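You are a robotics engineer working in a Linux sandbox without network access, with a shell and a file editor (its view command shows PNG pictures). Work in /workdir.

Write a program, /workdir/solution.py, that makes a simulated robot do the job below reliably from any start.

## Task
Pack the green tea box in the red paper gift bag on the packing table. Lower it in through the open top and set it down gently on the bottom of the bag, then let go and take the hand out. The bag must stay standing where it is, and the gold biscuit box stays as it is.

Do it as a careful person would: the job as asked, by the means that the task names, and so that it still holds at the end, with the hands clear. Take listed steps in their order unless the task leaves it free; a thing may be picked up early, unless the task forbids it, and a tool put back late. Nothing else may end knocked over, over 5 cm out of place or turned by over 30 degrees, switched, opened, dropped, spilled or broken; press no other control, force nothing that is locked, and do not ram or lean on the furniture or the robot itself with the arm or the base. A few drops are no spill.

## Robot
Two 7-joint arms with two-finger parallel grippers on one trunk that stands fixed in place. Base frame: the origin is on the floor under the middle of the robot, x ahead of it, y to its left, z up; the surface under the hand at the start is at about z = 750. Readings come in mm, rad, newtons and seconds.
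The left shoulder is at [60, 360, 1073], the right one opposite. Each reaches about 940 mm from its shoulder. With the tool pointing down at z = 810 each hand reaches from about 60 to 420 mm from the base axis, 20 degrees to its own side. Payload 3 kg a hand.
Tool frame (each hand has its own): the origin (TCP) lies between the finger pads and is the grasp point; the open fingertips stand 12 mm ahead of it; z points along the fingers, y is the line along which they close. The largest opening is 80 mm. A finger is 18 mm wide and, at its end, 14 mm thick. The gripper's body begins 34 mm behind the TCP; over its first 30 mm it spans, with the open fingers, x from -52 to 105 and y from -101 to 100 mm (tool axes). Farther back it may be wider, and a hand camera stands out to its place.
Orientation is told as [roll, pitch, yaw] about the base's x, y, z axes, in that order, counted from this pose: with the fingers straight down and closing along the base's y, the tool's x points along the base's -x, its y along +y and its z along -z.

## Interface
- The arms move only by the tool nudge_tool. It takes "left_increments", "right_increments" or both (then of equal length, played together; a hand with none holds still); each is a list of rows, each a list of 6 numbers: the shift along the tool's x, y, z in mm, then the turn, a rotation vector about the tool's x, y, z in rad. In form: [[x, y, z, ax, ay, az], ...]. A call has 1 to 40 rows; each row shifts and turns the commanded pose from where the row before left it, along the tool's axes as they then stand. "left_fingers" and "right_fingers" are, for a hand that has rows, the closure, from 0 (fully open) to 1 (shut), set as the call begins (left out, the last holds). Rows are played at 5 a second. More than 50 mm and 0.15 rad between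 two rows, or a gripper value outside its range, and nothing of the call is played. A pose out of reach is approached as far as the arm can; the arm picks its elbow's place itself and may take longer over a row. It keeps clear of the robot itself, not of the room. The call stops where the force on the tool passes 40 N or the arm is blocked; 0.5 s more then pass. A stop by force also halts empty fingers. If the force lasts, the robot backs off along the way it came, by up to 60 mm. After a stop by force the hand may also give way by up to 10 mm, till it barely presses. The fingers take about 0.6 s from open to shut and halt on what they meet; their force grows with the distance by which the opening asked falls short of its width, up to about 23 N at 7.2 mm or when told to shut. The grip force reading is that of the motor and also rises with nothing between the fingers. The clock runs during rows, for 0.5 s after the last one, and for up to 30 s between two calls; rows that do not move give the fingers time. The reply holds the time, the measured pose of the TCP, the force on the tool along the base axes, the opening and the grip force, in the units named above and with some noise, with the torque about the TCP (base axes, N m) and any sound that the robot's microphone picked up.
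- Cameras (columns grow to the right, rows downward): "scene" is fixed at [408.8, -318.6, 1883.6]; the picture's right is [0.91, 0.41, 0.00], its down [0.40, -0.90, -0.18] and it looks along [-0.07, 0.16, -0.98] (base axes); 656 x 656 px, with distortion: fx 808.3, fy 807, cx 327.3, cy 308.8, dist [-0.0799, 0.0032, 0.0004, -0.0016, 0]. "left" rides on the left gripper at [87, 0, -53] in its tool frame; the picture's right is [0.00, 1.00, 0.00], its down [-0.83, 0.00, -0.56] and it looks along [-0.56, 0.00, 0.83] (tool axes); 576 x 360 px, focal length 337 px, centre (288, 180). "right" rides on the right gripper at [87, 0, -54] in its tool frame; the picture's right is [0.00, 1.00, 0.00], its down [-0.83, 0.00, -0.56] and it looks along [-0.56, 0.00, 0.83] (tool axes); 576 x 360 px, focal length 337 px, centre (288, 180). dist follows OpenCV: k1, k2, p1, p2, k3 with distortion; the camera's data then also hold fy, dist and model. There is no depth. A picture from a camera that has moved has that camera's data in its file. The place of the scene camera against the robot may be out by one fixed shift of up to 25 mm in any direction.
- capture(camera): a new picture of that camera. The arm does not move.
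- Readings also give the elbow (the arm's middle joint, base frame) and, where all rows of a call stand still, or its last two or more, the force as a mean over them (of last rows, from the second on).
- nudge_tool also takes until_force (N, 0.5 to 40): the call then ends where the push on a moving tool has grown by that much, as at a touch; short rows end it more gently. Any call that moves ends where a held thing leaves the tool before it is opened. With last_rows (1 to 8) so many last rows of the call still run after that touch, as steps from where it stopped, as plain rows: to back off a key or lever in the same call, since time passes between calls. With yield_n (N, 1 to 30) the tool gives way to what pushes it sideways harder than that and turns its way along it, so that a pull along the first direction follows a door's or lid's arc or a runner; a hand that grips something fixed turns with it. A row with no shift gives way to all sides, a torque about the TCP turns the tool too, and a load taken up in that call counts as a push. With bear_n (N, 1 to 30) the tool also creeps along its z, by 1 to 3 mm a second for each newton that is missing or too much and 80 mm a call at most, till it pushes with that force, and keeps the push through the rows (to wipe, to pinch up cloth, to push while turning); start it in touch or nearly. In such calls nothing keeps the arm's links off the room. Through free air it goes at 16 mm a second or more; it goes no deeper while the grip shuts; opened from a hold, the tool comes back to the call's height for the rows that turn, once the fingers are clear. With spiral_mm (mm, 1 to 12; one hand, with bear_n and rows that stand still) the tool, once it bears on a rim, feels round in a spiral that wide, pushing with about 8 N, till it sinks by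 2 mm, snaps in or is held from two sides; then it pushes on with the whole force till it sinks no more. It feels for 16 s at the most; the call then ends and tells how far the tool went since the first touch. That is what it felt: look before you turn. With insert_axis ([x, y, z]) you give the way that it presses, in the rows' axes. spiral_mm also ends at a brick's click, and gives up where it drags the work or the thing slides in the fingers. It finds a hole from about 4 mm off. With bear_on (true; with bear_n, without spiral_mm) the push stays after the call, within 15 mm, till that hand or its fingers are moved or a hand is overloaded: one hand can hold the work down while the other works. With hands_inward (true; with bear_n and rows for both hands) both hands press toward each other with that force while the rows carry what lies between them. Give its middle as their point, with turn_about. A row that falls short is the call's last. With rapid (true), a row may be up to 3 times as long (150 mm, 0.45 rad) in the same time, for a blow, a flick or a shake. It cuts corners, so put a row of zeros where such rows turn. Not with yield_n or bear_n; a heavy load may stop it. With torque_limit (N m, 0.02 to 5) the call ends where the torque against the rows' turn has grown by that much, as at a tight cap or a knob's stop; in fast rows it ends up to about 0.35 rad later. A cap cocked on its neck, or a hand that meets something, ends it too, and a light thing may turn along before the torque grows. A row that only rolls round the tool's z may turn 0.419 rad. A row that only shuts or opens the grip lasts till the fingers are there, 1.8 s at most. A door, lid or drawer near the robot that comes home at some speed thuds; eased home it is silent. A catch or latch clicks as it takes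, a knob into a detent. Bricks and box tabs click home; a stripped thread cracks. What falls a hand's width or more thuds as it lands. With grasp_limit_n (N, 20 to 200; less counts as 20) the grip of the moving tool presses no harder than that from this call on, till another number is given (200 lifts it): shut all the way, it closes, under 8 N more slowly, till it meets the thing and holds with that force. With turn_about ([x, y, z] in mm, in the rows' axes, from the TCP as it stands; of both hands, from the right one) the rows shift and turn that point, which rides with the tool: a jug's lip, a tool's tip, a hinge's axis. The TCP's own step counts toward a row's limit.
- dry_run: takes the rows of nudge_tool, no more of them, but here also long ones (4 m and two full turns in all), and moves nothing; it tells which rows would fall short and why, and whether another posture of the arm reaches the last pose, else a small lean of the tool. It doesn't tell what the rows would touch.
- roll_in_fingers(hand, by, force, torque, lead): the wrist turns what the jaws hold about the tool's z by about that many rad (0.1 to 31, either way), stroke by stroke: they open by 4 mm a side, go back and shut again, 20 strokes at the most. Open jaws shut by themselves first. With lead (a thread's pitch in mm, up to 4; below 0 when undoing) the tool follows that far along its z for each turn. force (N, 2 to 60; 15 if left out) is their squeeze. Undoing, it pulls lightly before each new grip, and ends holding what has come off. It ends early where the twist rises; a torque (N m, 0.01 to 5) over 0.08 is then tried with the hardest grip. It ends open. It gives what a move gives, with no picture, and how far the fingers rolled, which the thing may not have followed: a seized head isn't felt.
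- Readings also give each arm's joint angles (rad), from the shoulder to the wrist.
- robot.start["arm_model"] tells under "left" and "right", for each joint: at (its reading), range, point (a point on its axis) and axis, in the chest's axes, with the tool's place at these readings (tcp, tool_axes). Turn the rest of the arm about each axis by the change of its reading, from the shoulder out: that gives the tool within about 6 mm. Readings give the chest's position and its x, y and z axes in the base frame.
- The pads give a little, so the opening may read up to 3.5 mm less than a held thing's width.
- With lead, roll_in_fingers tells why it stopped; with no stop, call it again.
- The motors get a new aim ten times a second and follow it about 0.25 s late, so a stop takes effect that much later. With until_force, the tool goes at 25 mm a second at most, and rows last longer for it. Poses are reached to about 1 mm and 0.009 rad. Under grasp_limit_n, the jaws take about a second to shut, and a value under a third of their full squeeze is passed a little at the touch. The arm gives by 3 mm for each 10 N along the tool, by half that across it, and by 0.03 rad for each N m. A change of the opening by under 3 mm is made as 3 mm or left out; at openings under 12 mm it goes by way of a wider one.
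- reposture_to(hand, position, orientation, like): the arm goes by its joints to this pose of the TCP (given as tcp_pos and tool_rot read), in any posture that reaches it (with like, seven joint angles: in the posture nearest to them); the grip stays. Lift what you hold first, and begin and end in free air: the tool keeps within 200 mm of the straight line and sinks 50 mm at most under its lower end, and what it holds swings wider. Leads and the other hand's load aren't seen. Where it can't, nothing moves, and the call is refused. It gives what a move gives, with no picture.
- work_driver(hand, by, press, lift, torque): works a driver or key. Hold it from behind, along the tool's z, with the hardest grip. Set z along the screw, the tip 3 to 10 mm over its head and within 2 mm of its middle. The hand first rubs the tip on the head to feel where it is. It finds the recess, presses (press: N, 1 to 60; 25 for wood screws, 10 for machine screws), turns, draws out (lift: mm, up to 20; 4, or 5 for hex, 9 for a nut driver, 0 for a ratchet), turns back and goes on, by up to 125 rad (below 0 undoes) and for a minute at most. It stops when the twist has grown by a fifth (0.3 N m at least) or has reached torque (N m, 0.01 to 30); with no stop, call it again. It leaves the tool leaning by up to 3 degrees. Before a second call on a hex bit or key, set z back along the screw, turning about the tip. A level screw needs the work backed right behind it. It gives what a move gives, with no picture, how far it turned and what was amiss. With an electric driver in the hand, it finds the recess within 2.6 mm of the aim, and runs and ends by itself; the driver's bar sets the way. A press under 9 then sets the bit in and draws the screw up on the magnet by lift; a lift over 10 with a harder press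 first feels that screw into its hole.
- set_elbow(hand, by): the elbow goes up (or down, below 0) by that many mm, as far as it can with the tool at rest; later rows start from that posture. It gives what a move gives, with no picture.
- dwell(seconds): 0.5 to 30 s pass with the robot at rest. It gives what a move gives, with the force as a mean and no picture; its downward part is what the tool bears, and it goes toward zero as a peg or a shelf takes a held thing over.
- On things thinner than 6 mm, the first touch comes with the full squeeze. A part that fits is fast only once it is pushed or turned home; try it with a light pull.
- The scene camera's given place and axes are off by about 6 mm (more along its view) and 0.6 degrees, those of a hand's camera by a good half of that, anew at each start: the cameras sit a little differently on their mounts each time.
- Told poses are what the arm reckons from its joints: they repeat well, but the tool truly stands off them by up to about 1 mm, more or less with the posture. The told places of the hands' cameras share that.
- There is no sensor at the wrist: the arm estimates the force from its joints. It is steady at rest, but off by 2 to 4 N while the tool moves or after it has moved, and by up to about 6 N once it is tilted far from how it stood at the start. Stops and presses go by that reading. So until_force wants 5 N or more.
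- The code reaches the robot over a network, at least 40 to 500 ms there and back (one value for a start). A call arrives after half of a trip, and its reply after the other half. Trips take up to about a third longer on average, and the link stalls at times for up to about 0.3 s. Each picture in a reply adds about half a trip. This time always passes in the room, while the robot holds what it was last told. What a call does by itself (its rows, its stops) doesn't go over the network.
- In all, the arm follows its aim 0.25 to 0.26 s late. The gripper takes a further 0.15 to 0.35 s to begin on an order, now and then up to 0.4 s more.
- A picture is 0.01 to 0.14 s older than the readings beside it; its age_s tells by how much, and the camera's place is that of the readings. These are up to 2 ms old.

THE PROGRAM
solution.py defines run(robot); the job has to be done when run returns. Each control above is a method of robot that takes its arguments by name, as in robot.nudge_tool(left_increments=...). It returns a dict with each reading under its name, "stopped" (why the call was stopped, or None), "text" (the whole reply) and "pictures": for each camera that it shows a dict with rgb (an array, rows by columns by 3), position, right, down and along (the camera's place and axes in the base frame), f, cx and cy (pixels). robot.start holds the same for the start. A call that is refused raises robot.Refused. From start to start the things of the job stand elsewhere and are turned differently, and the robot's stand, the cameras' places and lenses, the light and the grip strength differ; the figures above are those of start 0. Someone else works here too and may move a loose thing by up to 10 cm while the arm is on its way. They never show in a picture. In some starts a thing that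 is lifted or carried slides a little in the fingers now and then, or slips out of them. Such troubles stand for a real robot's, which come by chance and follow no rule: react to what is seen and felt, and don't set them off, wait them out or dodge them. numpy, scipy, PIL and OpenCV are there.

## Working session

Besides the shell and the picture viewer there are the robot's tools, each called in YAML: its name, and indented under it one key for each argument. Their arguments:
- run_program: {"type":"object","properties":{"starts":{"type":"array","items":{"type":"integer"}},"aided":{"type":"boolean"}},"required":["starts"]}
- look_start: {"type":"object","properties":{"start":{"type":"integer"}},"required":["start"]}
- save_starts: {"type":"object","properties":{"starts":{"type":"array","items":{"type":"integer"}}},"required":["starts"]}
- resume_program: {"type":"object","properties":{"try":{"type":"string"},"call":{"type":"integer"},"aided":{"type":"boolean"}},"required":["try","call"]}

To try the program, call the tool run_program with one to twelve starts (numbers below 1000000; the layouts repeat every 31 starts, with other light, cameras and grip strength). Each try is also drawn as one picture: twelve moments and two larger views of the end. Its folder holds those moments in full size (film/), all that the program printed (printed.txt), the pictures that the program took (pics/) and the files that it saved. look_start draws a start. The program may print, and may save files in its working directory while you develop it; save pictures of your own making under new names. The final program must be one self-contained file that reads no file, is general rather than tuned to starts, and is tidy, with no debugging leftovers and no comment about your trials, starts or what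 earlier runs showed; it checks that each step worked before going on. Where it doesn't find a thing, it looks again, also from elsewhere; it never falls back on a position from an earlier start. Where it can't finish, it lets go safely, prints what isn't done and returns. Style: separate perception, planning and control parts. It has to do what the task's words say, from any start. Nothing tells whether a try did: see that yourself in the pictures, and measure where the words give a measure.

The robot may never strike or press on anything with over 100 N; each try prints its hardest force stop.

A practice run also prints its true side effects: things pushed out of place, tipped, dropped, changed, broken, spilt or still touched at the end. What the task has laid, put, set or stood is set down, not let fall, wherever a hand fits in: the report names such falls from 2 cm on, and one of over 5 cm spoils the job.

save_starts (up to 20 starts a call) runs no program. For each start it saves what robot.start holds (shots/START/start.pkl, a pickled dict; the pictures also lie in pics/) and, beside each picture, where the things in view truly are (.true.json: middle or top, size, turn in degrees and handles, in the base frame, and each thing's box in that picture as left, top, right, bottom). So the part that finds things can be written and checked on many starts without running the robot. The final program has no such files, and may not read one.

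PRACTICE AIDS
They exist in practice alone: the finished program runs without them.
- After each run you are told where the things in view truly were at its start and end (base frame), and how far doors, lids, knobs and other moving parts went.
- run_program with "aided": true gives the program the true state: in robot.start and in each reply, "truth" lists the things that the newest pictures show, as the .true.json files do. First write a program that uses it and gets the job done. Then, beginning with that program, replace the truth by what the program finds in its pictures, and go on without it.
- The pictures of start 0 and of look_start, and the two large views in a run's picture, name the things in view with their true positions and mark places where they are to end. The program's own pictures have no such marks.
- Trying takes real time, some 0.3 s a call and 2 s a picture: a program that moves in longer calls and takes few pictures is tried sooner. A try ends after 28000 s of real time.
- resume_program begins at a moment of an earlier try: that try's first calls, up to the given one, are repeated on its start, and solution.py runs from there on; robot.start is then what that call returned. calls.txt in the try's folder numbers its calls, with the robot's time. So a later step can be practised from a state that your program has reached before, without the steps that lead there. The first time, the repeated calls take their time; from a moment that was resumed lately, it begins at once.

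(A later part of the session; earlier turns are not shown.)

View /workdir/dev/m.png

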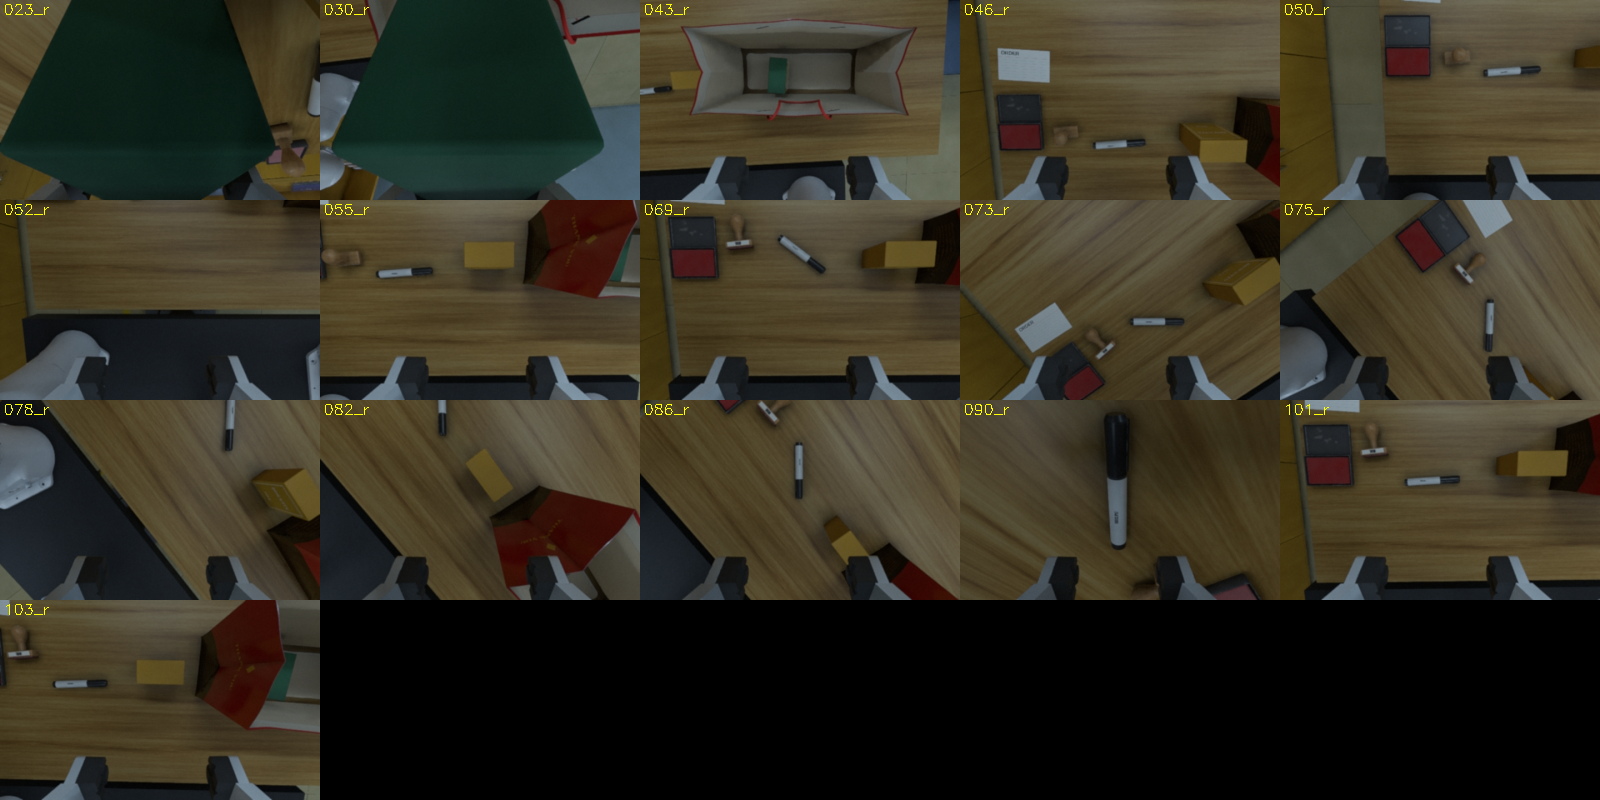

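View /workdir/dev/m2.png

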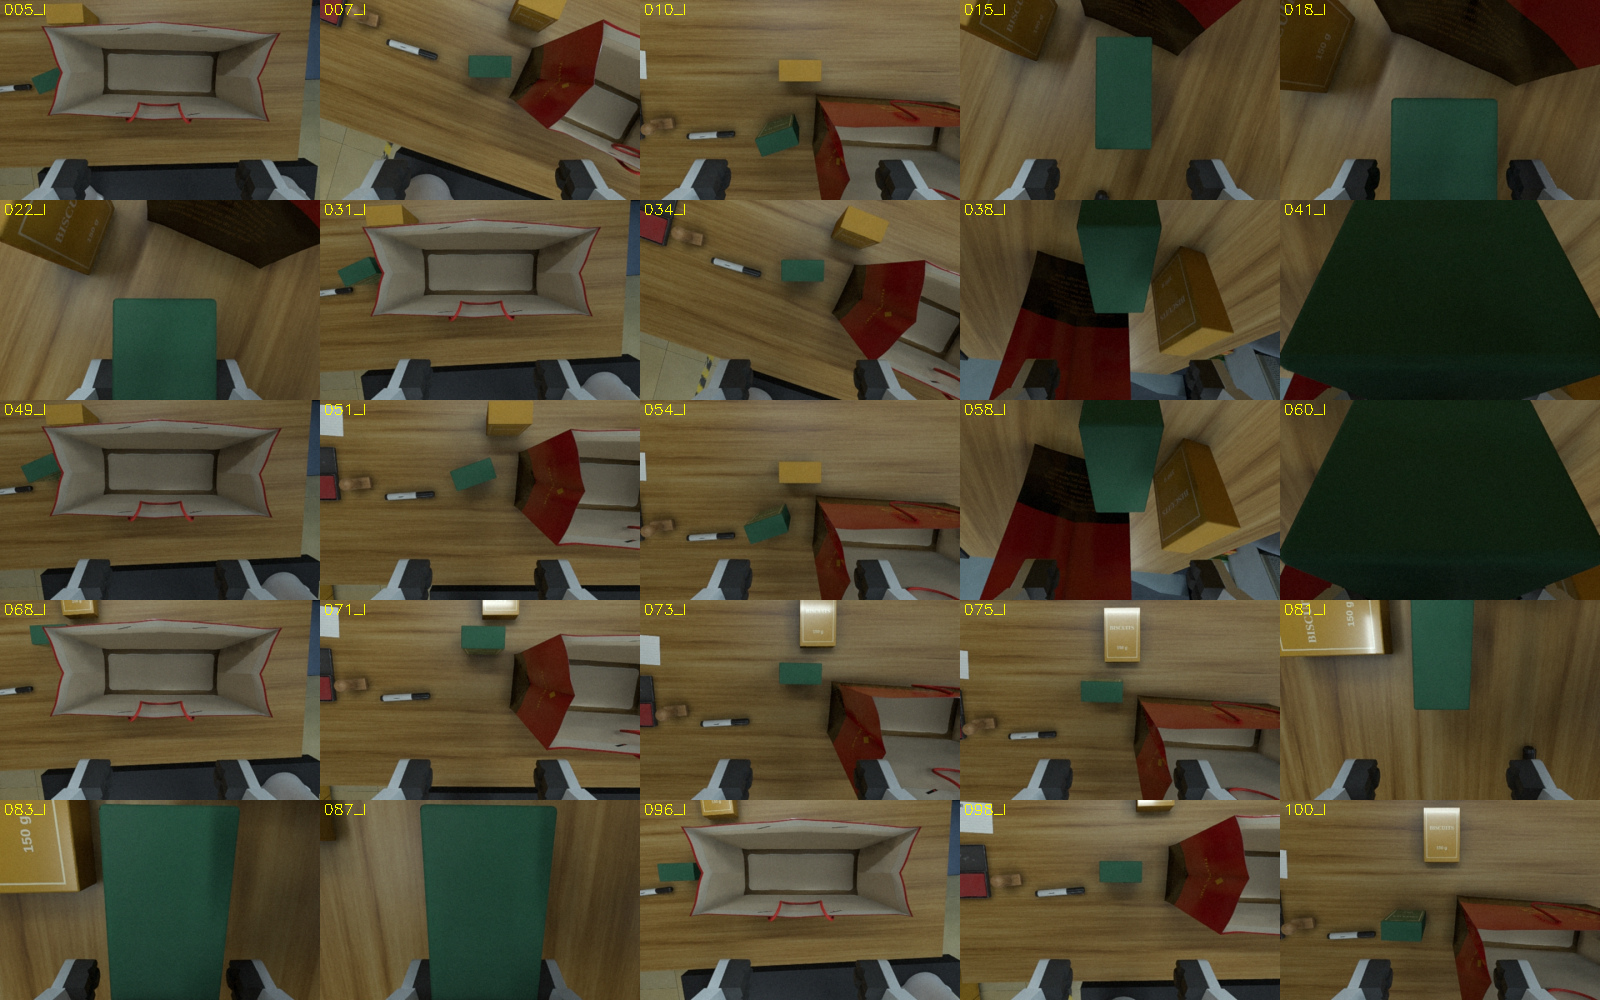

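```bash
cd /workdir; ls; wc -l src/*; cat src/0_head.py src/1_perception.py
```

```text
dev
pics
runs
shots
solution.py
src
start0
  198 src/0_head.py
  435 src/1_perception.py
  729 src/2_planning.py
  134 src/3_control.py
  424 src/4_job.py
 1920 total
"""Pack the green tea box in the red paper gift bag.

The hand with its camera is as wide as the bag's mouth, and the bag is deeper than the hand is long.
So the box is gripped near one upper corner with the hand leaning towards its camera: the lean keeps
the forearm above the rim and lets the hand enter one side after the other. It goes in beside the
cord handle, which hangs into the middle of the bag.

Lengths are in mm, angles in rad, places in the base frame. The parts: shapes, perception, planning,
control, and the job itself.
"""
from copy import copy
from dataclasses import dataclass, replace
from functools import cached_property
from itertools import accumulate, islice, product, tee

import cv2
import numpy as np
from scipy.ndimage import map_coordinates
from scipy.optimize import least_squares
from scipy.spatial.distance import cdist
from scipy.spatial.transform import Rotation

# ======================================================================================================
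# Shapes
# ======================================================================================================

HANDS = ("left", "right")
UP = np.array([0.0, 0.0, 1.0])
TABLE_Z = 750.0
RIM_Z = TABLE_Z + 296.0     # where the pale lining meets the red edge
BAG_SIZE = (368.0, 166.0, 305.0)

# Length, width and height of a box as it stands upright, lies on its narrow side or lies flat.
UPRIGHT, ON_SIDE, FLAT = (90.0, 45.0, 130.0), (130.0, 45.0, 90.0), (130.0, 90.0, 45.0)

# The marker pen on the table; its length points to the cap. The white barrel's middle lies behind its own.
PEN, BARREL_LENGTH, BARREL_BEHIND = (138.0, 18.0, 19.0), 82.0, 22.0

# The rim from above, anticlockwise: x along the bag, y away from the robot. The ends are folded in.
HALF_RIM = np.array([[0, -73], [75, -70], [150, -68], [182, -69.5], [171.5, -35], [161, 0], [171.5, 35],
                     [182, 68.5], [150, 69.5], [75, 76], [0, 80.5]])
RIM_OUTLINE = np.vstack([HALF_RIM, HALF_RIM[-2:0:-1] * [-1, 1]])


def direction(angle):
    return np.array([np.cos(angle), np.sin(angle), 0.0])


def yaw_matrix(angle):
    cos, sin = np.cos(angle), np.sin(angle)
    return np.array([[cos, -sin, 0.0], [sin, cos, 0.0], [0.0, 0.0, 1.0]])


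def turn_matrix(vector):
    return cv2.Rodrigues(np.asarray(vector, float))[0]


def turn_vector(matrix):
    return Rotation.from_matrix(matrix).as_rotvec()


def azimuth(vector):
    return float(np.arctan2(vector[1], vector[0]))


def wrap(angle, period=2 * np.pi):
    return (angle + period / 2) % period - period / 2


def at_height(point, z):
    return np.array([point[0], point[1], z], float)


def flat_distance(a, b):
    return float(np.hypot(a[0] - b[0], a[1] - b[1]))


@dataclass(frozen=True, eq=False)
class Frame:
    """A measured tool pose; the columns of axes are the tool's x, y and z."""
    point: np.ndarray
    axes: np.ndarray


@dataclass(frozen=True, eq=False)
class Pose:
    """A tool pose, told by how it differs from one with the fingers straight down.

    heading is the azimuth of the side that carries the camera; lean tilts the wrist to that side, and
    roll tilts it to the right of that.
    """
    point: np.ndarray
    heading: float
    lean: float
    roll: float = 0.0

    @cached_property
    def axes(self):
        return yaw_matrix(self.heading) @ turn_matrix([0, self.lean, 0]) @ turn_matrix([np.pi + self.roll, 0, 0])

    @staticmethod
    def of(frame):
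        heading, lean, roll = Rotation.from_matrix(frame.axes).as_euler("ZYX")
        return Pose(frame.point, heading, lean, wrap(roll - np.pi))

    def shifted(self, shift):
        return replace(self, point=self.point + shift)

    def raised_to(self, z):
        return replace(self, point=at_height(self.point, z))

    def backed(self, distance):
        return self.shifted(-distance * self.axes[:, 2])

    def going_with(self, box, moved):
        """The pose that is to the moved box what this one is to the box."""
        turn = wrap(moved.yaw - box.yaw, np.pi)
        point = moved.centre + yaw_matrix(turn) @ (self.point - box.centre)
        return replace(self, point=point, heading=self.heading + turn)

    def towards(self, goal, share, swing):
        """That share of the way to the goal, on which the heading turns by swing in all."""
        return Pose(self.point + share * (goal.point - self.point), self.heading + share * swing,
                    self.lean + share * (goal.lean - self.lean), self.roll + share * (goal.roll - self.roll))

    def steps_to(self, goal, shift, turn):
        """Even steps to the goal, none longer than shift and turn; the heading takes the short way."""
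        swing = wrap(goal.heading - self.heading)
        angle = np.linalg.norm([swing, goal.lean - self.lean, goal.roll - self.roll])
        count = max(1, int(np.ceil(max(np.linalg.norm(goal.point - self.point) / shift, angle / turn))))
        return [self.towards(goal, share, swing) for share in np.arange(1, count + 1) / count]


@dataclass(frozen=True, eq=False)
class Block:
    """A cuboid; the columns of axes run along its length, width and height."""
    centre: np.ndarray
    axes: np.ndarray
    size: tuple

    SIGNS = np.array(list(product((-0.5, 0.5), repeat=3)))

    @staticmethod
    def resting(place, yaw, size):
        return Block(at_height(place, TABLE_Z + size[2] / 2), yaw_matrix(yaw), size)

    @property
    def yaw(self):
        return azimuth(self.axes[:, 0])

    @property
    def corners(self):
        return self.centre + (self.SIGNS * self.size) @ self.axes.T

    def distance(self, points):
        """Signed distance of points from the surface."""
        beyond = np.abs((points - self.centre) @ self.axes) - np.array(self.size) / 2
        return np.linalg.norm(np.maximum(beyond, 0), axis=-1) + np.minimum(beyond.max(axis=-1), 0)

    def seen_from(self, tool):
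        """The same cuboid in the frame of a tool."""
        return Block((self.centre - tool.point) @ tool.axes, tool.axes.T @ self.axes, self.size)

    def carried_by(self, tool):
        """The inverse of seen_from."""
        return Block(tool.point + tool.axes @ self.centre, tool.axes @ self.axes, self.size)


@dataclass(frozen=True, eq=False)
class Bag:
    """The standing bag: the middle of its rim and the direction of its length."""
    centre: np.ndarray
    yaw: float

    def point(self, along, across, height):
        return at_height(self.centre, TABLE_Z) + yaw_matrix(self.yaw) @ [along, across, height]

    @property
    def rim(self):
        return self.centre + RIM_OUTLINE @ yaw_matrix(self.yaw)[:, :2].T

    @property
    def rim_points(self):
        return np.linspace(self.rim, np.roll(self.rim, -1, axis=0), 8, endpoint=False).reshape(-1, 3)

    @property
    def block(self):
        return Block.resting(self.centre, self.yaw, BAG_SIZE)

    def holds(self, box):
        return self.block.distance(box.centre) < -20.0


def displacement(thing, other, radius):
    """How far the ends of a box or bag of that half length lie from those of the other."""
    return flat_distance(thing.centre, other.centre) + radius * abs(wrap(thing.yaw - other.yaw, np.pi))


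# ======================================================================================================
# Perception
# ======================================================================================================

MOUNT_SPREAD = np.array([2.0, 2.0, 4.0, 0.002, 0.002, 0.004])   # how far a camera may sit off its told place
FINGER_LINE = 0.22        # a hand camera sees its own fingers below this many focal lengths under the centre
GLOSS_SINE = 0.7          # an upright printed face mirrors the table unless it is seen more steeply than this
PAD_OUTLINE = np.array([[10, 0, 7.8], [10, 8.5, 7.8], [10, 8.5, -7], [10, 7.5, -7], [1, 7.5, -7]])
PAD_EDGES = ((0, 1), (1, 2), (3, 4))
WORKSPACE = ((100.0, 1200.0), (-1050.0, 1050.0))


class View:
    """One picture with its camera, and maps of the colours that matter."""

    def __init__(self, picture, on_hand, mount):
        self.origin = np.array(picture["position"], float)
        self.axes = Rotation.from_matrix(np.column_stack([picture[k] for k in ("right", "down", "along")])).as_matrix()
        self.mount = mount
        self.lens = np.array([[picture["f"], 0, picture["cx"]],
                              [0, picture.get("fy", picture["f"]), picture["cy"]], [0, 0, 1]], float)
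        self.distortion = np.array(picture.get("dist", np.zeros(5)), float)
        self.height, self.width = picture["rgb"].shape[:2]
        self.free_rows = min(self.height, int(picture["cy"] + FINGER_LINE * picture["f"])) if on_hand else self.height

        light = np.log(cv2.GaussianBlur(picture["rgb"].astype(np.float32), (0, 0), 0.7) + 4)
        self.brightness = light[..., 1]
        self.redness, self.blueness = light[..., 0] - light[..., 1], light[..., 2] - light[..., 1]
        wood = (np.abs(self.redness - 0.2) < 0.12) & (np.abs(self.blueness + 0.55) < 0.25)
        self.wood_blueness = float(np.median(self.blueness[wood])) if wood.sum() > 500 else -0.55
        self.grey = (self.blueness > self.wood_blueness + 0.33) & (np.abs(self.redness) < 0.3)
        self.white = self.grey & (self.brightness > np.median(self.brightness) - 0.2)
        self.magenta = self.redness + 0.5 * self.blueness
        vivid = np.clip(np.minimum(-self.magenta - 0.2, -self.redness + 0.05) / 0.4, 0, 1)
        in_glare = np.clip(np.minimum(-self.redness, 0.3 - self.blueness) / 0.25, 0, 1)
        near_vivid = cv2.dilate(cv2.erode((vivid > 0.5).astype(np.uint8), np.ones((3, 3))), np.ones((63, 63)))
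        self.green = np.maximum(vivid, in_glare * near_vivid)
        self.gold = (np.clip((self.wood_blueness - self.blueness - 0.12) / 0.36, 0, 1)
                     * np.clip((0.65 - self.redness) / 0.2, 0, 1) * np.clip((self.redness + 0.05) / 0.15, 0, 1))
        self.red = (self.redness > 0.5) & (self.magenta > 0.2)
        self.paper = (self.blueness > -0.42) & (np.abs(self.redness - 0.03) < 0.15)
        self.warmth = np.clip(self.redness - 0.3 * self.blueness, 0, 0.9)

    def mounted(self, mount):
        view = copy(self)
        view.mount = mount
        return view

    def frame(self, mount=None):
        """The camera's origin and axes, corrected for how it sits on its mount."""
        mount = self.mount if mount is None else mount
        return self.origin + self.axes @ mount[:3], self.axes @ turn_matrix(mount[3:])

    def project(self, points, mount=None):
        """Pixels of points; far outside the picture for what is behind or beside the camera."""
        origin, axes = self.frame(mount)
        local = (points - origin) @ axes
        x, y = np.clip(local[:, :2] / np.maximum(local[:, 2:], 1.0), -50, 50).T
        k1, k2, p1, p2, k3 = self.distortion
        r = np.minimum(x * x + y * y, 1.0)
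        scale = 1 + r * (k1 + r * (k2 + r * k3))
        near = r < 1.0
        u = x * scale + near * (2 * p1 * x * y + p2 * (r + 2 * x * x))
        v = y * scale + near * (2 * p2 * x * y + p1 * (r + 2 * y * y))
        return np.column_stack([u, v]) * np.diag(self.lens)[:2] + self.lens[:2, 2] - 0.5

    def on_level(self, pixels, z):
        """Where the rays of the pixels meet the level z."""
        origin, axes = self.frame()
        flat = cv2.undistortPoints(np.reshape(pixels, (-1, 1, 2)) + 0.5, self.lens, self.distortion)[:, 0]
        rays = np.column_stack([flat, np.ones(len(flat))]) @ axes.T
        return origin + rays * ((z - origin[2]) / np.minimum(rays[:, 2:], -1e-3))

    def shows(self, pixels, margin=0.0, rows=None):
        limit = np.array([self.width, rows or self.free_rows]) - 1 - margin
        return np.all((pixels >= margin) & (pixels <= limit), axis=-1)

    @staticmethod
    def sample(image, pixels):
        return map_coordinates(np.asarray(image, np.float32), [pixels[..., 1], pixels[..., 0]], order=1, mode="nearest")


def in_workspace(point):
    return all(low < value < high for value, (low, high) in zip(point, WORKSPACE))


def level_grid(cell, z, border=0.0):
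    """Points all over the workspace at that height, by x and y."""
    xs, ys = (np.arange(low - border, high + border, cell) for low, high in WORKSPACE)
    return np.stack(np.meshgrid(xs, ys, [z], indexing="ij"), axis=-1)[:, :, 0]


# ---- Fitting outlines to edges -----------------------------------------------------------------------

@dataclass
class Outline:
    """Samples on the edges of a model, each a weighted mean of the model's vertices."""
    weights: np.ndarray
    pixels: np.ndarray
    normals: np.ndarray

    @staticmethod
    def of(view, vertices, edges, count):
        """Sample each edge (from, to, a point on its inner side) count(from, to) times; the normals point outward."""
        weights, tangents, insides = [np.zeros((0, len(vertices)))], [np.zeros((0, 3))], [np.zeros((0, 3))]
        for a, b, inside in edges:
            share = np.linspace(0, 1, 2 * count(a, b) + 1)[1::2]
            rows = np.zeros((len(share), len(vertices)))
            rows[:, a], rows[:, b] = 1 - share, share
            weights.append(rows)
            tangents.append(np.tile(vertices[b] - vertices[a], (len(share), 1)))
            insides.append(np.tile(inside, (len(share), 1)))
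        weights, tangents, insides = np.vstack(weights), np.vstack(tangents), np.vstack(insides)
        points = weights @ vertices
        pixels = view.project(points)
        normals = (view.project(points + 0.01 * tangents) - pixels)[:, ::-1] * [1, -1]
        normals /= np.linalg.norm(normals, axis=1, keepdims=True) + 1e-9
        inward = view.project(points + 0.01 * (insides - points)) - pixels
        normals *= -np.sign(np.sum(normals * inward, axis=1, keepdims=True))
        return Outline(weights, pixels, normals)

    def select(self, keep):
        return Outline(self.weights[keep], self.pixels[keep], self.normals[keep])

    def snapped(self, image, reach, least_step):
        """The samples moved along their normals to where the image rises most; those without an edge go."""
        offsets = np.arange(-reach - 2, reach + 2.1, 0.5)
        line = self.pixels[:, None] + offsets[:, None] * self.normals[:, None]
        beside = self.normals[:, None, ::-1] * [1, -1]
        profile = sum(View.sample(image, line + k * beside) for k in (-1, 0, 1)) / 3
        step, offsets = profile[:, 6:] - profile[:, :-6], offsets[3:-3]
        best = np.argmax((step * (1 - 0.3 * np.abs(offsets) / reach))[:, 1:-1], axis=1) + 1
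        before, peak, after = (step[np.arange(len(best)), best + k] for k in (-1, 0, 1))
        fraction = np.clip(0.25 * (after - before) / np.maximum(2 * peak - before - after, 1e-6), -0.5, 0.5)
        pixels = self.pixels + (offsets[best] + fraction)[:, None] * self.normals
        return Outline(self.weights, pixels, self.normals).select(peak > least_step)
< truncated lines 349-369 >
...g):
    """The correction to a hand camera's told place that puts the black finger pads where it sees them, or None."""
    pad = PAD_OUTLINE + [0, opening / 2, 0]
    pads = [tool.point + (pad * [1, side, 1]) @ tool.axes.T for side in (1, -1)]
    vertices = np.vstack(pads)
    edges = [(len(pad) * k + a, len(pad) * k + b, pads[k].mean(axis=0)) for k in (0, 1) for a, b in PAD_EDGES]
    outline = Outline.of(view, vertices, edges, lambda a, b: 12)

    def contrast(mount):
        pixels = view.project(outline.weights @ vertices, mount)
        outside, inside = (view.sample(view.brightness, pixels + k * outline.normals) for k in (4, -4))
        return np.clip(outside - inside, -0.7, 0.7).sum()

    across, along = np.arange(-7.5, 8, 1.5), np.arange(-12, 13, 3)
    mount = max((np.array([*shift, 0, 0, 0]) for shift in product(across, across, along)), key=contrast)
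    for reach in (6, 4, 3):
        outline = Outline.of(view.mounted(mount), vertices, edges, lambda a, b: 12)
        found = outline.select(view.shows(outline.pixels, 3, view.height)).snapped(view.brightness, reach, 0.2)
        mount = solve(lambda x: robust(found.misfit(view, vertices, x), reach / 4), mount, MOUNT_SPREAD)
    return mount if np.sum(np.abs(found.misfit(view, vertices, mount)) < 1.0) > 36 else None


# ---- Boxes -------------------------------------------------------------------------------------------

def faces_shown(view, block):
    """By corner and axis, whether that face is in sight, and whether it shows the box's colour for sure."""
    eye, size = (view.frame()[0] - block.centre) @ block.axes, np.array(block.size)
    ahead = 2 * Block.SIGNS * eye - size / 2
    glossy = (size == size.min()) & (np.abs(block.axes[2]) < 0.7)
    return ahead > 0, ahead > glossy * GLOSS_SINE * np.linalg.norm(eye)


def silhouette(view, block):
    """The edges of a box that bound its colour in the picture."""
    (in_sight, coloured), corners, edges = faces_shown(view, block), block.corners, []
    for a, (axis, step) in product(range(8), enumerate((4, 2, 1))):
        faces = [other for other in range(3) if other != axis and in_sight[a, other]]
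        if not a & step and len(faces) == 1 and coloured[a, faces[0]]:
            edges.append((a, a + step, corners[coloured[:, faces[0]]].mean(axis=0)))
    pixels = view.project(corners)
    counts = np.clip(cdist(pixels, pixels) / 3, 1, 120).astype(int)
    return Outline.of(view, corners, edges, lambda a, b: counts[a, b])


def fit_block(view, colour, make_block, spread, reaches, rows=None):
    """Fit make_block(x) to the border of a colour; gives the block and how many samples were (matched, in view)."""
    x = np.zeros(len(spread))
    for reach in reaches:
        outline = silhouette(view, make_block(x))
        outline = outline.select(view.shows(outline.pixels, 3, rows))
        edges = outline.snapped(-colour, reach, 0.25)
        if len(edges.pixels) < 10:
            return make_block(x), 0, len(outline.pixels)
        x = solve(lambda y: robust(edges.misfit(view, make_block(y).corners), reach / 3), x, np.array(spread))
    block = make_block(x)
    return block, int(np.sum(np.abs(edges.misfit(view, block.corners)) < reaches[-1] / 2)), len(outline.pixels)


def drawn(view, block, faces):
    """The mask of where the picture would show those faces, each given as a choice of corners."""
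    mask = np.zeros((view.height, view.width), np.uint8)
    corners = np.round(view.project(block.corners) * 8).astype(np.int32)
    for face in faces:
        if face.any():
            cv2.fillConvexPoly(mask, cv2.convexHull(corners[face]), 1, shift=3)
    return mask[:view.free_rows] > 0


def overlap(view, block, blob):
    """How well a box and a patch of its colour cover each other, from 0 to 1."""
    coloured, whole = drawn(view, block, faces_shown(view, block)[1].T), drawn(view, block, [np.ones(8, bool)])
    blob = blob[:view.free_rows]
    return np.sum(whole & blob) / max(np.sum(coloured | blob), 1)


def colour_blobs(view, colour, areas=(1200, 60000)):
    """The patches of a colour within reach whose area lies in that range, as (mask, middle pixel); largest first."""
    mask = cv2.morphologyEx((colour > 0.5).astype(np.uint8), cv2.MORPH_OPEN, np.ones((3, 3)))
    mask = cv2.morphologyEx(mask, cv2.MORPH_CLOSE, np.ones((5, 5)))
    mask[view.free_rows:] = 0
    count, labels, stats, middles = cv2.connectedComponentsWithStats(mask)
    blobs = []
    for i in sorted(range(1, count), key=lambda i: -stats[i, cv2.CC_STAT_AREA]):
        place = view.on_level(middles[i], TABLE_Z + 70)[0]
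        area = stats[i, cv2.CC_STAT_AREA] * (np.linalg.norm(place - view.origin) / view.lens[0, 0]) ** 2
        if in_workspace(place) and areas[0] < area < areas[1]:
            blobs.append((labels == i, middles[i]))
    return blobs[:4]


@dataclass
class Sighting:
    block: Block
    match: float      # 0 to 1: how well the cuboid explains the picture
    whole: bool       # all of it lies in the picture


def sight_box(view, colour, sizes):
    """The best explanation of a colour in the picture by a box resting on the table, or None."""
    sightings = []
    for (blob, middle), size in product(colour_blobs(view, colour), sizes):
        places = view.on_level(np.array([middle, middle]), TABLE_Z + size[2] * np.array([[0.6], [0.9]]))
        guesses = [Block.resting(place, yaw, size) for place in places for yaw in np.arange(0, np.pi, np.pi / 18)]
        for guess in sorted(guesses, key=lambda block: -overlap(view, block, blob))[:2]:
            sighting = refit_box(view, colour, guess)
            sighting.match = (sighting.match + overlap(view, sighting.block, blob)) / 2
            sightings.append(sighting)
    return max(sightings, key=lambda s: s.match, default=None)


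def sight_tea(view):
    return sight_box(view, view.green, (UPRIGHT, ON_SIDE, FLAT))


def sight_gold(view):
    """Depending on the light, the gold box is much or only a little yellower than the wood."""
    sightings = (sight_box(view, np.minimum(gain * view.gold, 1), (UPRIGHT,)) for gain in (1.0, 1.6))
    return max(filter(None, sightings), key=lambda sighting: sighting.match, default=None)


def best_box(sightings, least_match):
    """The box of the best sighting that is good enough, or None; one that is cut off counts for less."""
    good = [sighting for sighting in sightings if sighting and sighting.match > least_match]
    return max(good, key=lambda sighting: sighting.match + 0.3 * sighting.whole).block if good else None


def refit_box(view, colour, guess, reaches=(10, 6, 3)):
    """Fit the place and turn of a resting box, starting from a guess."""
    def moved(x):
        return Block.resting(guess.centre[:2] + x[:2], guess.yaw + x[2], guess.size)

    block, matched, in_view = fit_block(view, colour, moved, (20.0, 20.0, 0.3), reaches)
    return Sighting(block, matched / max(in_view, 30), bool(view.shows(view.project(block.corners), 2).all()))


def fills_picture(view):
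    """Whether the tea box is so near that hardly anything shows beside it; its nearest edge may then look black."""
    return np.mean((view.green > 0.5) | (view.brightness < 2.8)) > 0.88


def sight_held_box(view, tool, expected):
    """The box between the fingers, in the tool's frame, or None; it can only slide and swing in their plane."""
    def moved(x):
        swing = turn_matrix([0, x[3], 0])
        return Block(swing @ expected.centre + x[:3], swing @ expected.axes, expected.size).carried_by(tool)

    spread, reaches = (10.0, 3.0, 10.0, 0.2), (90, 60, 40, 20, 10, 6)
    block, matched, in_view = fit_block(view, view.green, moved, spread, reaches, view.height)
    seen = matched > max(0.5 * in_view, 30) or (in_view < 60 and fills_picture(view))
    return block.seen_from(tool) if seen else None


# ---- The pen -----------------------------------------------------------------------------------------

def pen_match(view, pen):
    """How well the picture shows a bright barrel and a dark cap there, with no grey beside them, from 0 to 1."""
    def mean(image, ends, across):
        spots = np.array(list(product(np.linspace(*ends, 12), across, [0])))
        return view.sample(image, view.project(pen.centre + spots @ pen.axes.T)).mean()

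    barrel, cap, middle = (-58, 14), (25, 62), (-4, 0, 4)
    contrast = mean(view.brightness, barrel, middle) - mean(view.brightness, cap, middle)
    return min(mean(view.grey, barrel, middle), mean(view.grey, cap, middle) + 0.3, contrast / 0.8,
               1.2 - mean(view.grey, (-60, 60), (-18, 18)))


def sight_pen(view):
    """The pen, found by its barrel, if all of it lies in the picture; else None."""
    matches = {}
    for blob, _ in colour_blobs(view, view.white, (600, 2600)):
        points = view.on_level(np.argwhere(blob)[:, ::-1].astype(float), TABLE_Z + PEN[2] / 2)
        middle, sides, angle = cv2.minAreaRect(points[:, :2].astype(np.float32))
        for yaw in np.radians(angle + 90 * np.argmax(sides) + np.array([0, 180])):
            pen = Block.resting(at_height(middle, 0) + BARREL_BEHIND * direction(yaw), yaw, PEN)
            if abs(max(sides) - BARREL_LENGTH) < 12 and view.shows(view.project(pen.corners)).all():
                matches[pen] = pen_match(view, pen)
    return max((pen for pen in matches if matches[pen] > 0.8), key=matches.get, default=None)


# ---- The bag -----------------------------------------------------------------------------------------

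def guess_bag(view):
    """Search the level of the rim for a red line round a pale inside; gives (score, bag)."""
    cell, half = 6.0, 36
    grid = level_grid(cell, RIM_Z, 200.0)
    pixels = view.project(grid.reshape(-1, 3))
    seen = view.shows(pixels)

    ridge = cv2.morphologyEx(view.redness, cv2.MORPH_TOPHAT, np.ones((7, 7))) > 0.15
    red = (view.red | (ridge & (view.redness > 0.28))).astype(np.uint8)
    border = cv2.dilate(red, np.ones((7, 7))) & cv2.dilate(view.paper.astype(np.uint8), np.ones((9, 9)))
    line, inside = ((view.sample(image, pixels) * seen).reshape(grid.shape[:2]).astype(np.float32)
                    for image in (border, view.paper - 0.7 - view.red))
    line = cv2.GaussianBlur(cv2.dilate(line, np.ones((2, 2)), anchor=(0, 0)), (0, 0), 0.8)

    best = (-np.inf, None)
    for yaw in np.arange(0, np.pi, np.pi / 45):
        corners = np.round((RIM_OUTLINE @ yaw_matrix(yaw)[:2, :2].T / cell + half)[:, ::-1]).astype(np.int32)
        ring, area = np.zeros((2, 2 * half + 1, 2 * half + 1), np.float32)
        cv2.polylines(ring, [corners], True, 1)
        cv2.fillPoly(area, [corners], 1)
        score = cv2.filter2D(line, -1, ring / ring.sum()) + 0.6 * cv2.filter2D(inside, -1, area / area.sum())
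        if score.max() > best[0]:
            centre = grid[np.unravel_index(np.argmax(score), score.shape)]
            best = (float(score.max()), Bag(centre, yaw if direction(yaw + np.pi / 2) @ centre > 0 else yaw - np.pi))
    return best


@dataclass
class RimFit:
    bag: Bag
    match: float      # the share of the rim in view that was found where the fit has it
    length: float     # how much of the rim was found there
    ends: float       # how much of that lies on the folded ends, which fix the place along the bag


def fit_rim(view, guess, reaches=(14, 9, 5, 3), spacing=5.0):
    """Fit the bag's place to the line where its lining ends, starting from a guess."""
    def moved(x):
        return Bag(guess.centre + [x[0], x[1], 0], guess.yaw + x[2])

    hidden = cv2.dilate((view.green > 0.5).astype(np.uint8), np.ones((9, 9)))
    x = np.zeros(3)
    for reach in reaches:
        rim = moved(x).rim
        edges = [(i, (i + 1) % len(rim), rim.mean(axis=0)) for i in range(len(rim))]
        outline = Outline.of(view, rim, edges, lambda a, b: round(np.linalg.norm(rim[a] - rim[b]) / spacing))
        outline = outline.select(view.shows(outline.pixels, 4) & (view.sample(hidden, outline.pixels) < 0.5))
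        found = outline.snapped(view.warmth, reach, 0.1)
        if len(found.pixels) < 10:
            return RimFit(guess, 0.0, 0.0, 0.0)
        x = solve(lambda y: robust(found.misfit(view, moved(y).rim), reach / 3), x, np.array([30.0, 30.0, 0.2]))
    good = np.abs(found.misfit(view, moved(x).rim)) < 2.5
    on_ends = found.weights @ (np.abs(RIM_OUTLINE[:, 1]) < 60) > 0
    return RimFit(moved(x), good.sum() / len(outline.pixels), spacing * good.sum(), spacing * np.sum(good & on_ends))


def shows_in_place(view, bag):
    """Whether the little of the rim that a close picture shows, a piece of an end among it, lies where it should."""
    fit = fit_rim(view, bag, (20, 12, 6, 4), 1.5)
    return fit.match > 0.85 and fit.ends > 5 and displacement(fit.bag, bag, 100.0) < 10


# ---- The table ---------------------------------------------------------------------------------------

def plain_wood(view):
    """The mask of where a picture shows the table's wood, smooth and of the same hue as round about."""
    wood = (view.redness > 0.05) & (view.redness < 0.45) & (np.abs(view.blueness - view.wood_blueness) < 0.3)
    smooth = cv2.morphologyEx(view.brightness, cv2.MORPH_GRADIENT, np.ones((3, 3))) < 0.3
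    hue = np.clip(128 + 400 * cv2.GaussianBlur(view.magenta, (0, 0), 2), 0, 255).astype(np.uint8)
    other_wood = cv2.morphologyEx(cv2.subtract(hue, cv2.medianBlur(hue, 71)), cv2.MORPH_OPEN, np.ones((9, 9))) > 18
    return cv2.erode((wood & smooth & ~other_wood).astype(np.uint8), np.ones((3, 3)))


class Clutter:
    """What may lie round a thing: the space, as high as small things get, that no picture sees through."""
    CELL, LEVELS = 5.0, TABLE_Z + np.array([0.0, 20.0, 35.0, 55.0, 85.0])

    def __init__(self, views, thing):
        grid = level_grid(self.CELL, TABLE_Z)
        points, woods = grid.reshape(-1, 3), [plain_wood(view) for view in views]
        self.corner, self.rooms = grid[0, 0, :2], []
        free = (thing.distance(points) < 20.0).reshape(grid.shape[:2]).astype(np.uint8)
        for level in self.LEVELS[:-1]:
            for view, wood in zip(views, woods):
                pixels = view.project(points + (level - TABLE_Z) * UP)
                free |= (view.shows(pixels) & (view.sample(wood, pixels) > 0.5)).reshape(free.shape)
            free = cv2.morphologyEx(free, cv2.MORPH_CLOSE, np.ones((3, 3)))
            free = cv2.morphologyEx(free, cv2.MORPH_OPEN, np.ones((5, 5)))
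            patches = cv2.connectedComponents(free, connectivity=4)[1]
            free = (patches == patches.flat[np.argmin(thing.distance(points + UP))]).astype(np.uint8)
            self.rooms.append(self.CELL * cv2.distanceTransform(free, cv2.DIST_L2, 5))

    def distance(self, points):
        cells = (points[:, :2] - self.corner).T / self.CELL
        return np.min([np.hypot(map_coordinates(room, cells, order=1), np.maximum(points[:, 2] - top, 0))
                       for room, top in zip(self.rooms, self.LEVELS[1:])], axis=0)
```

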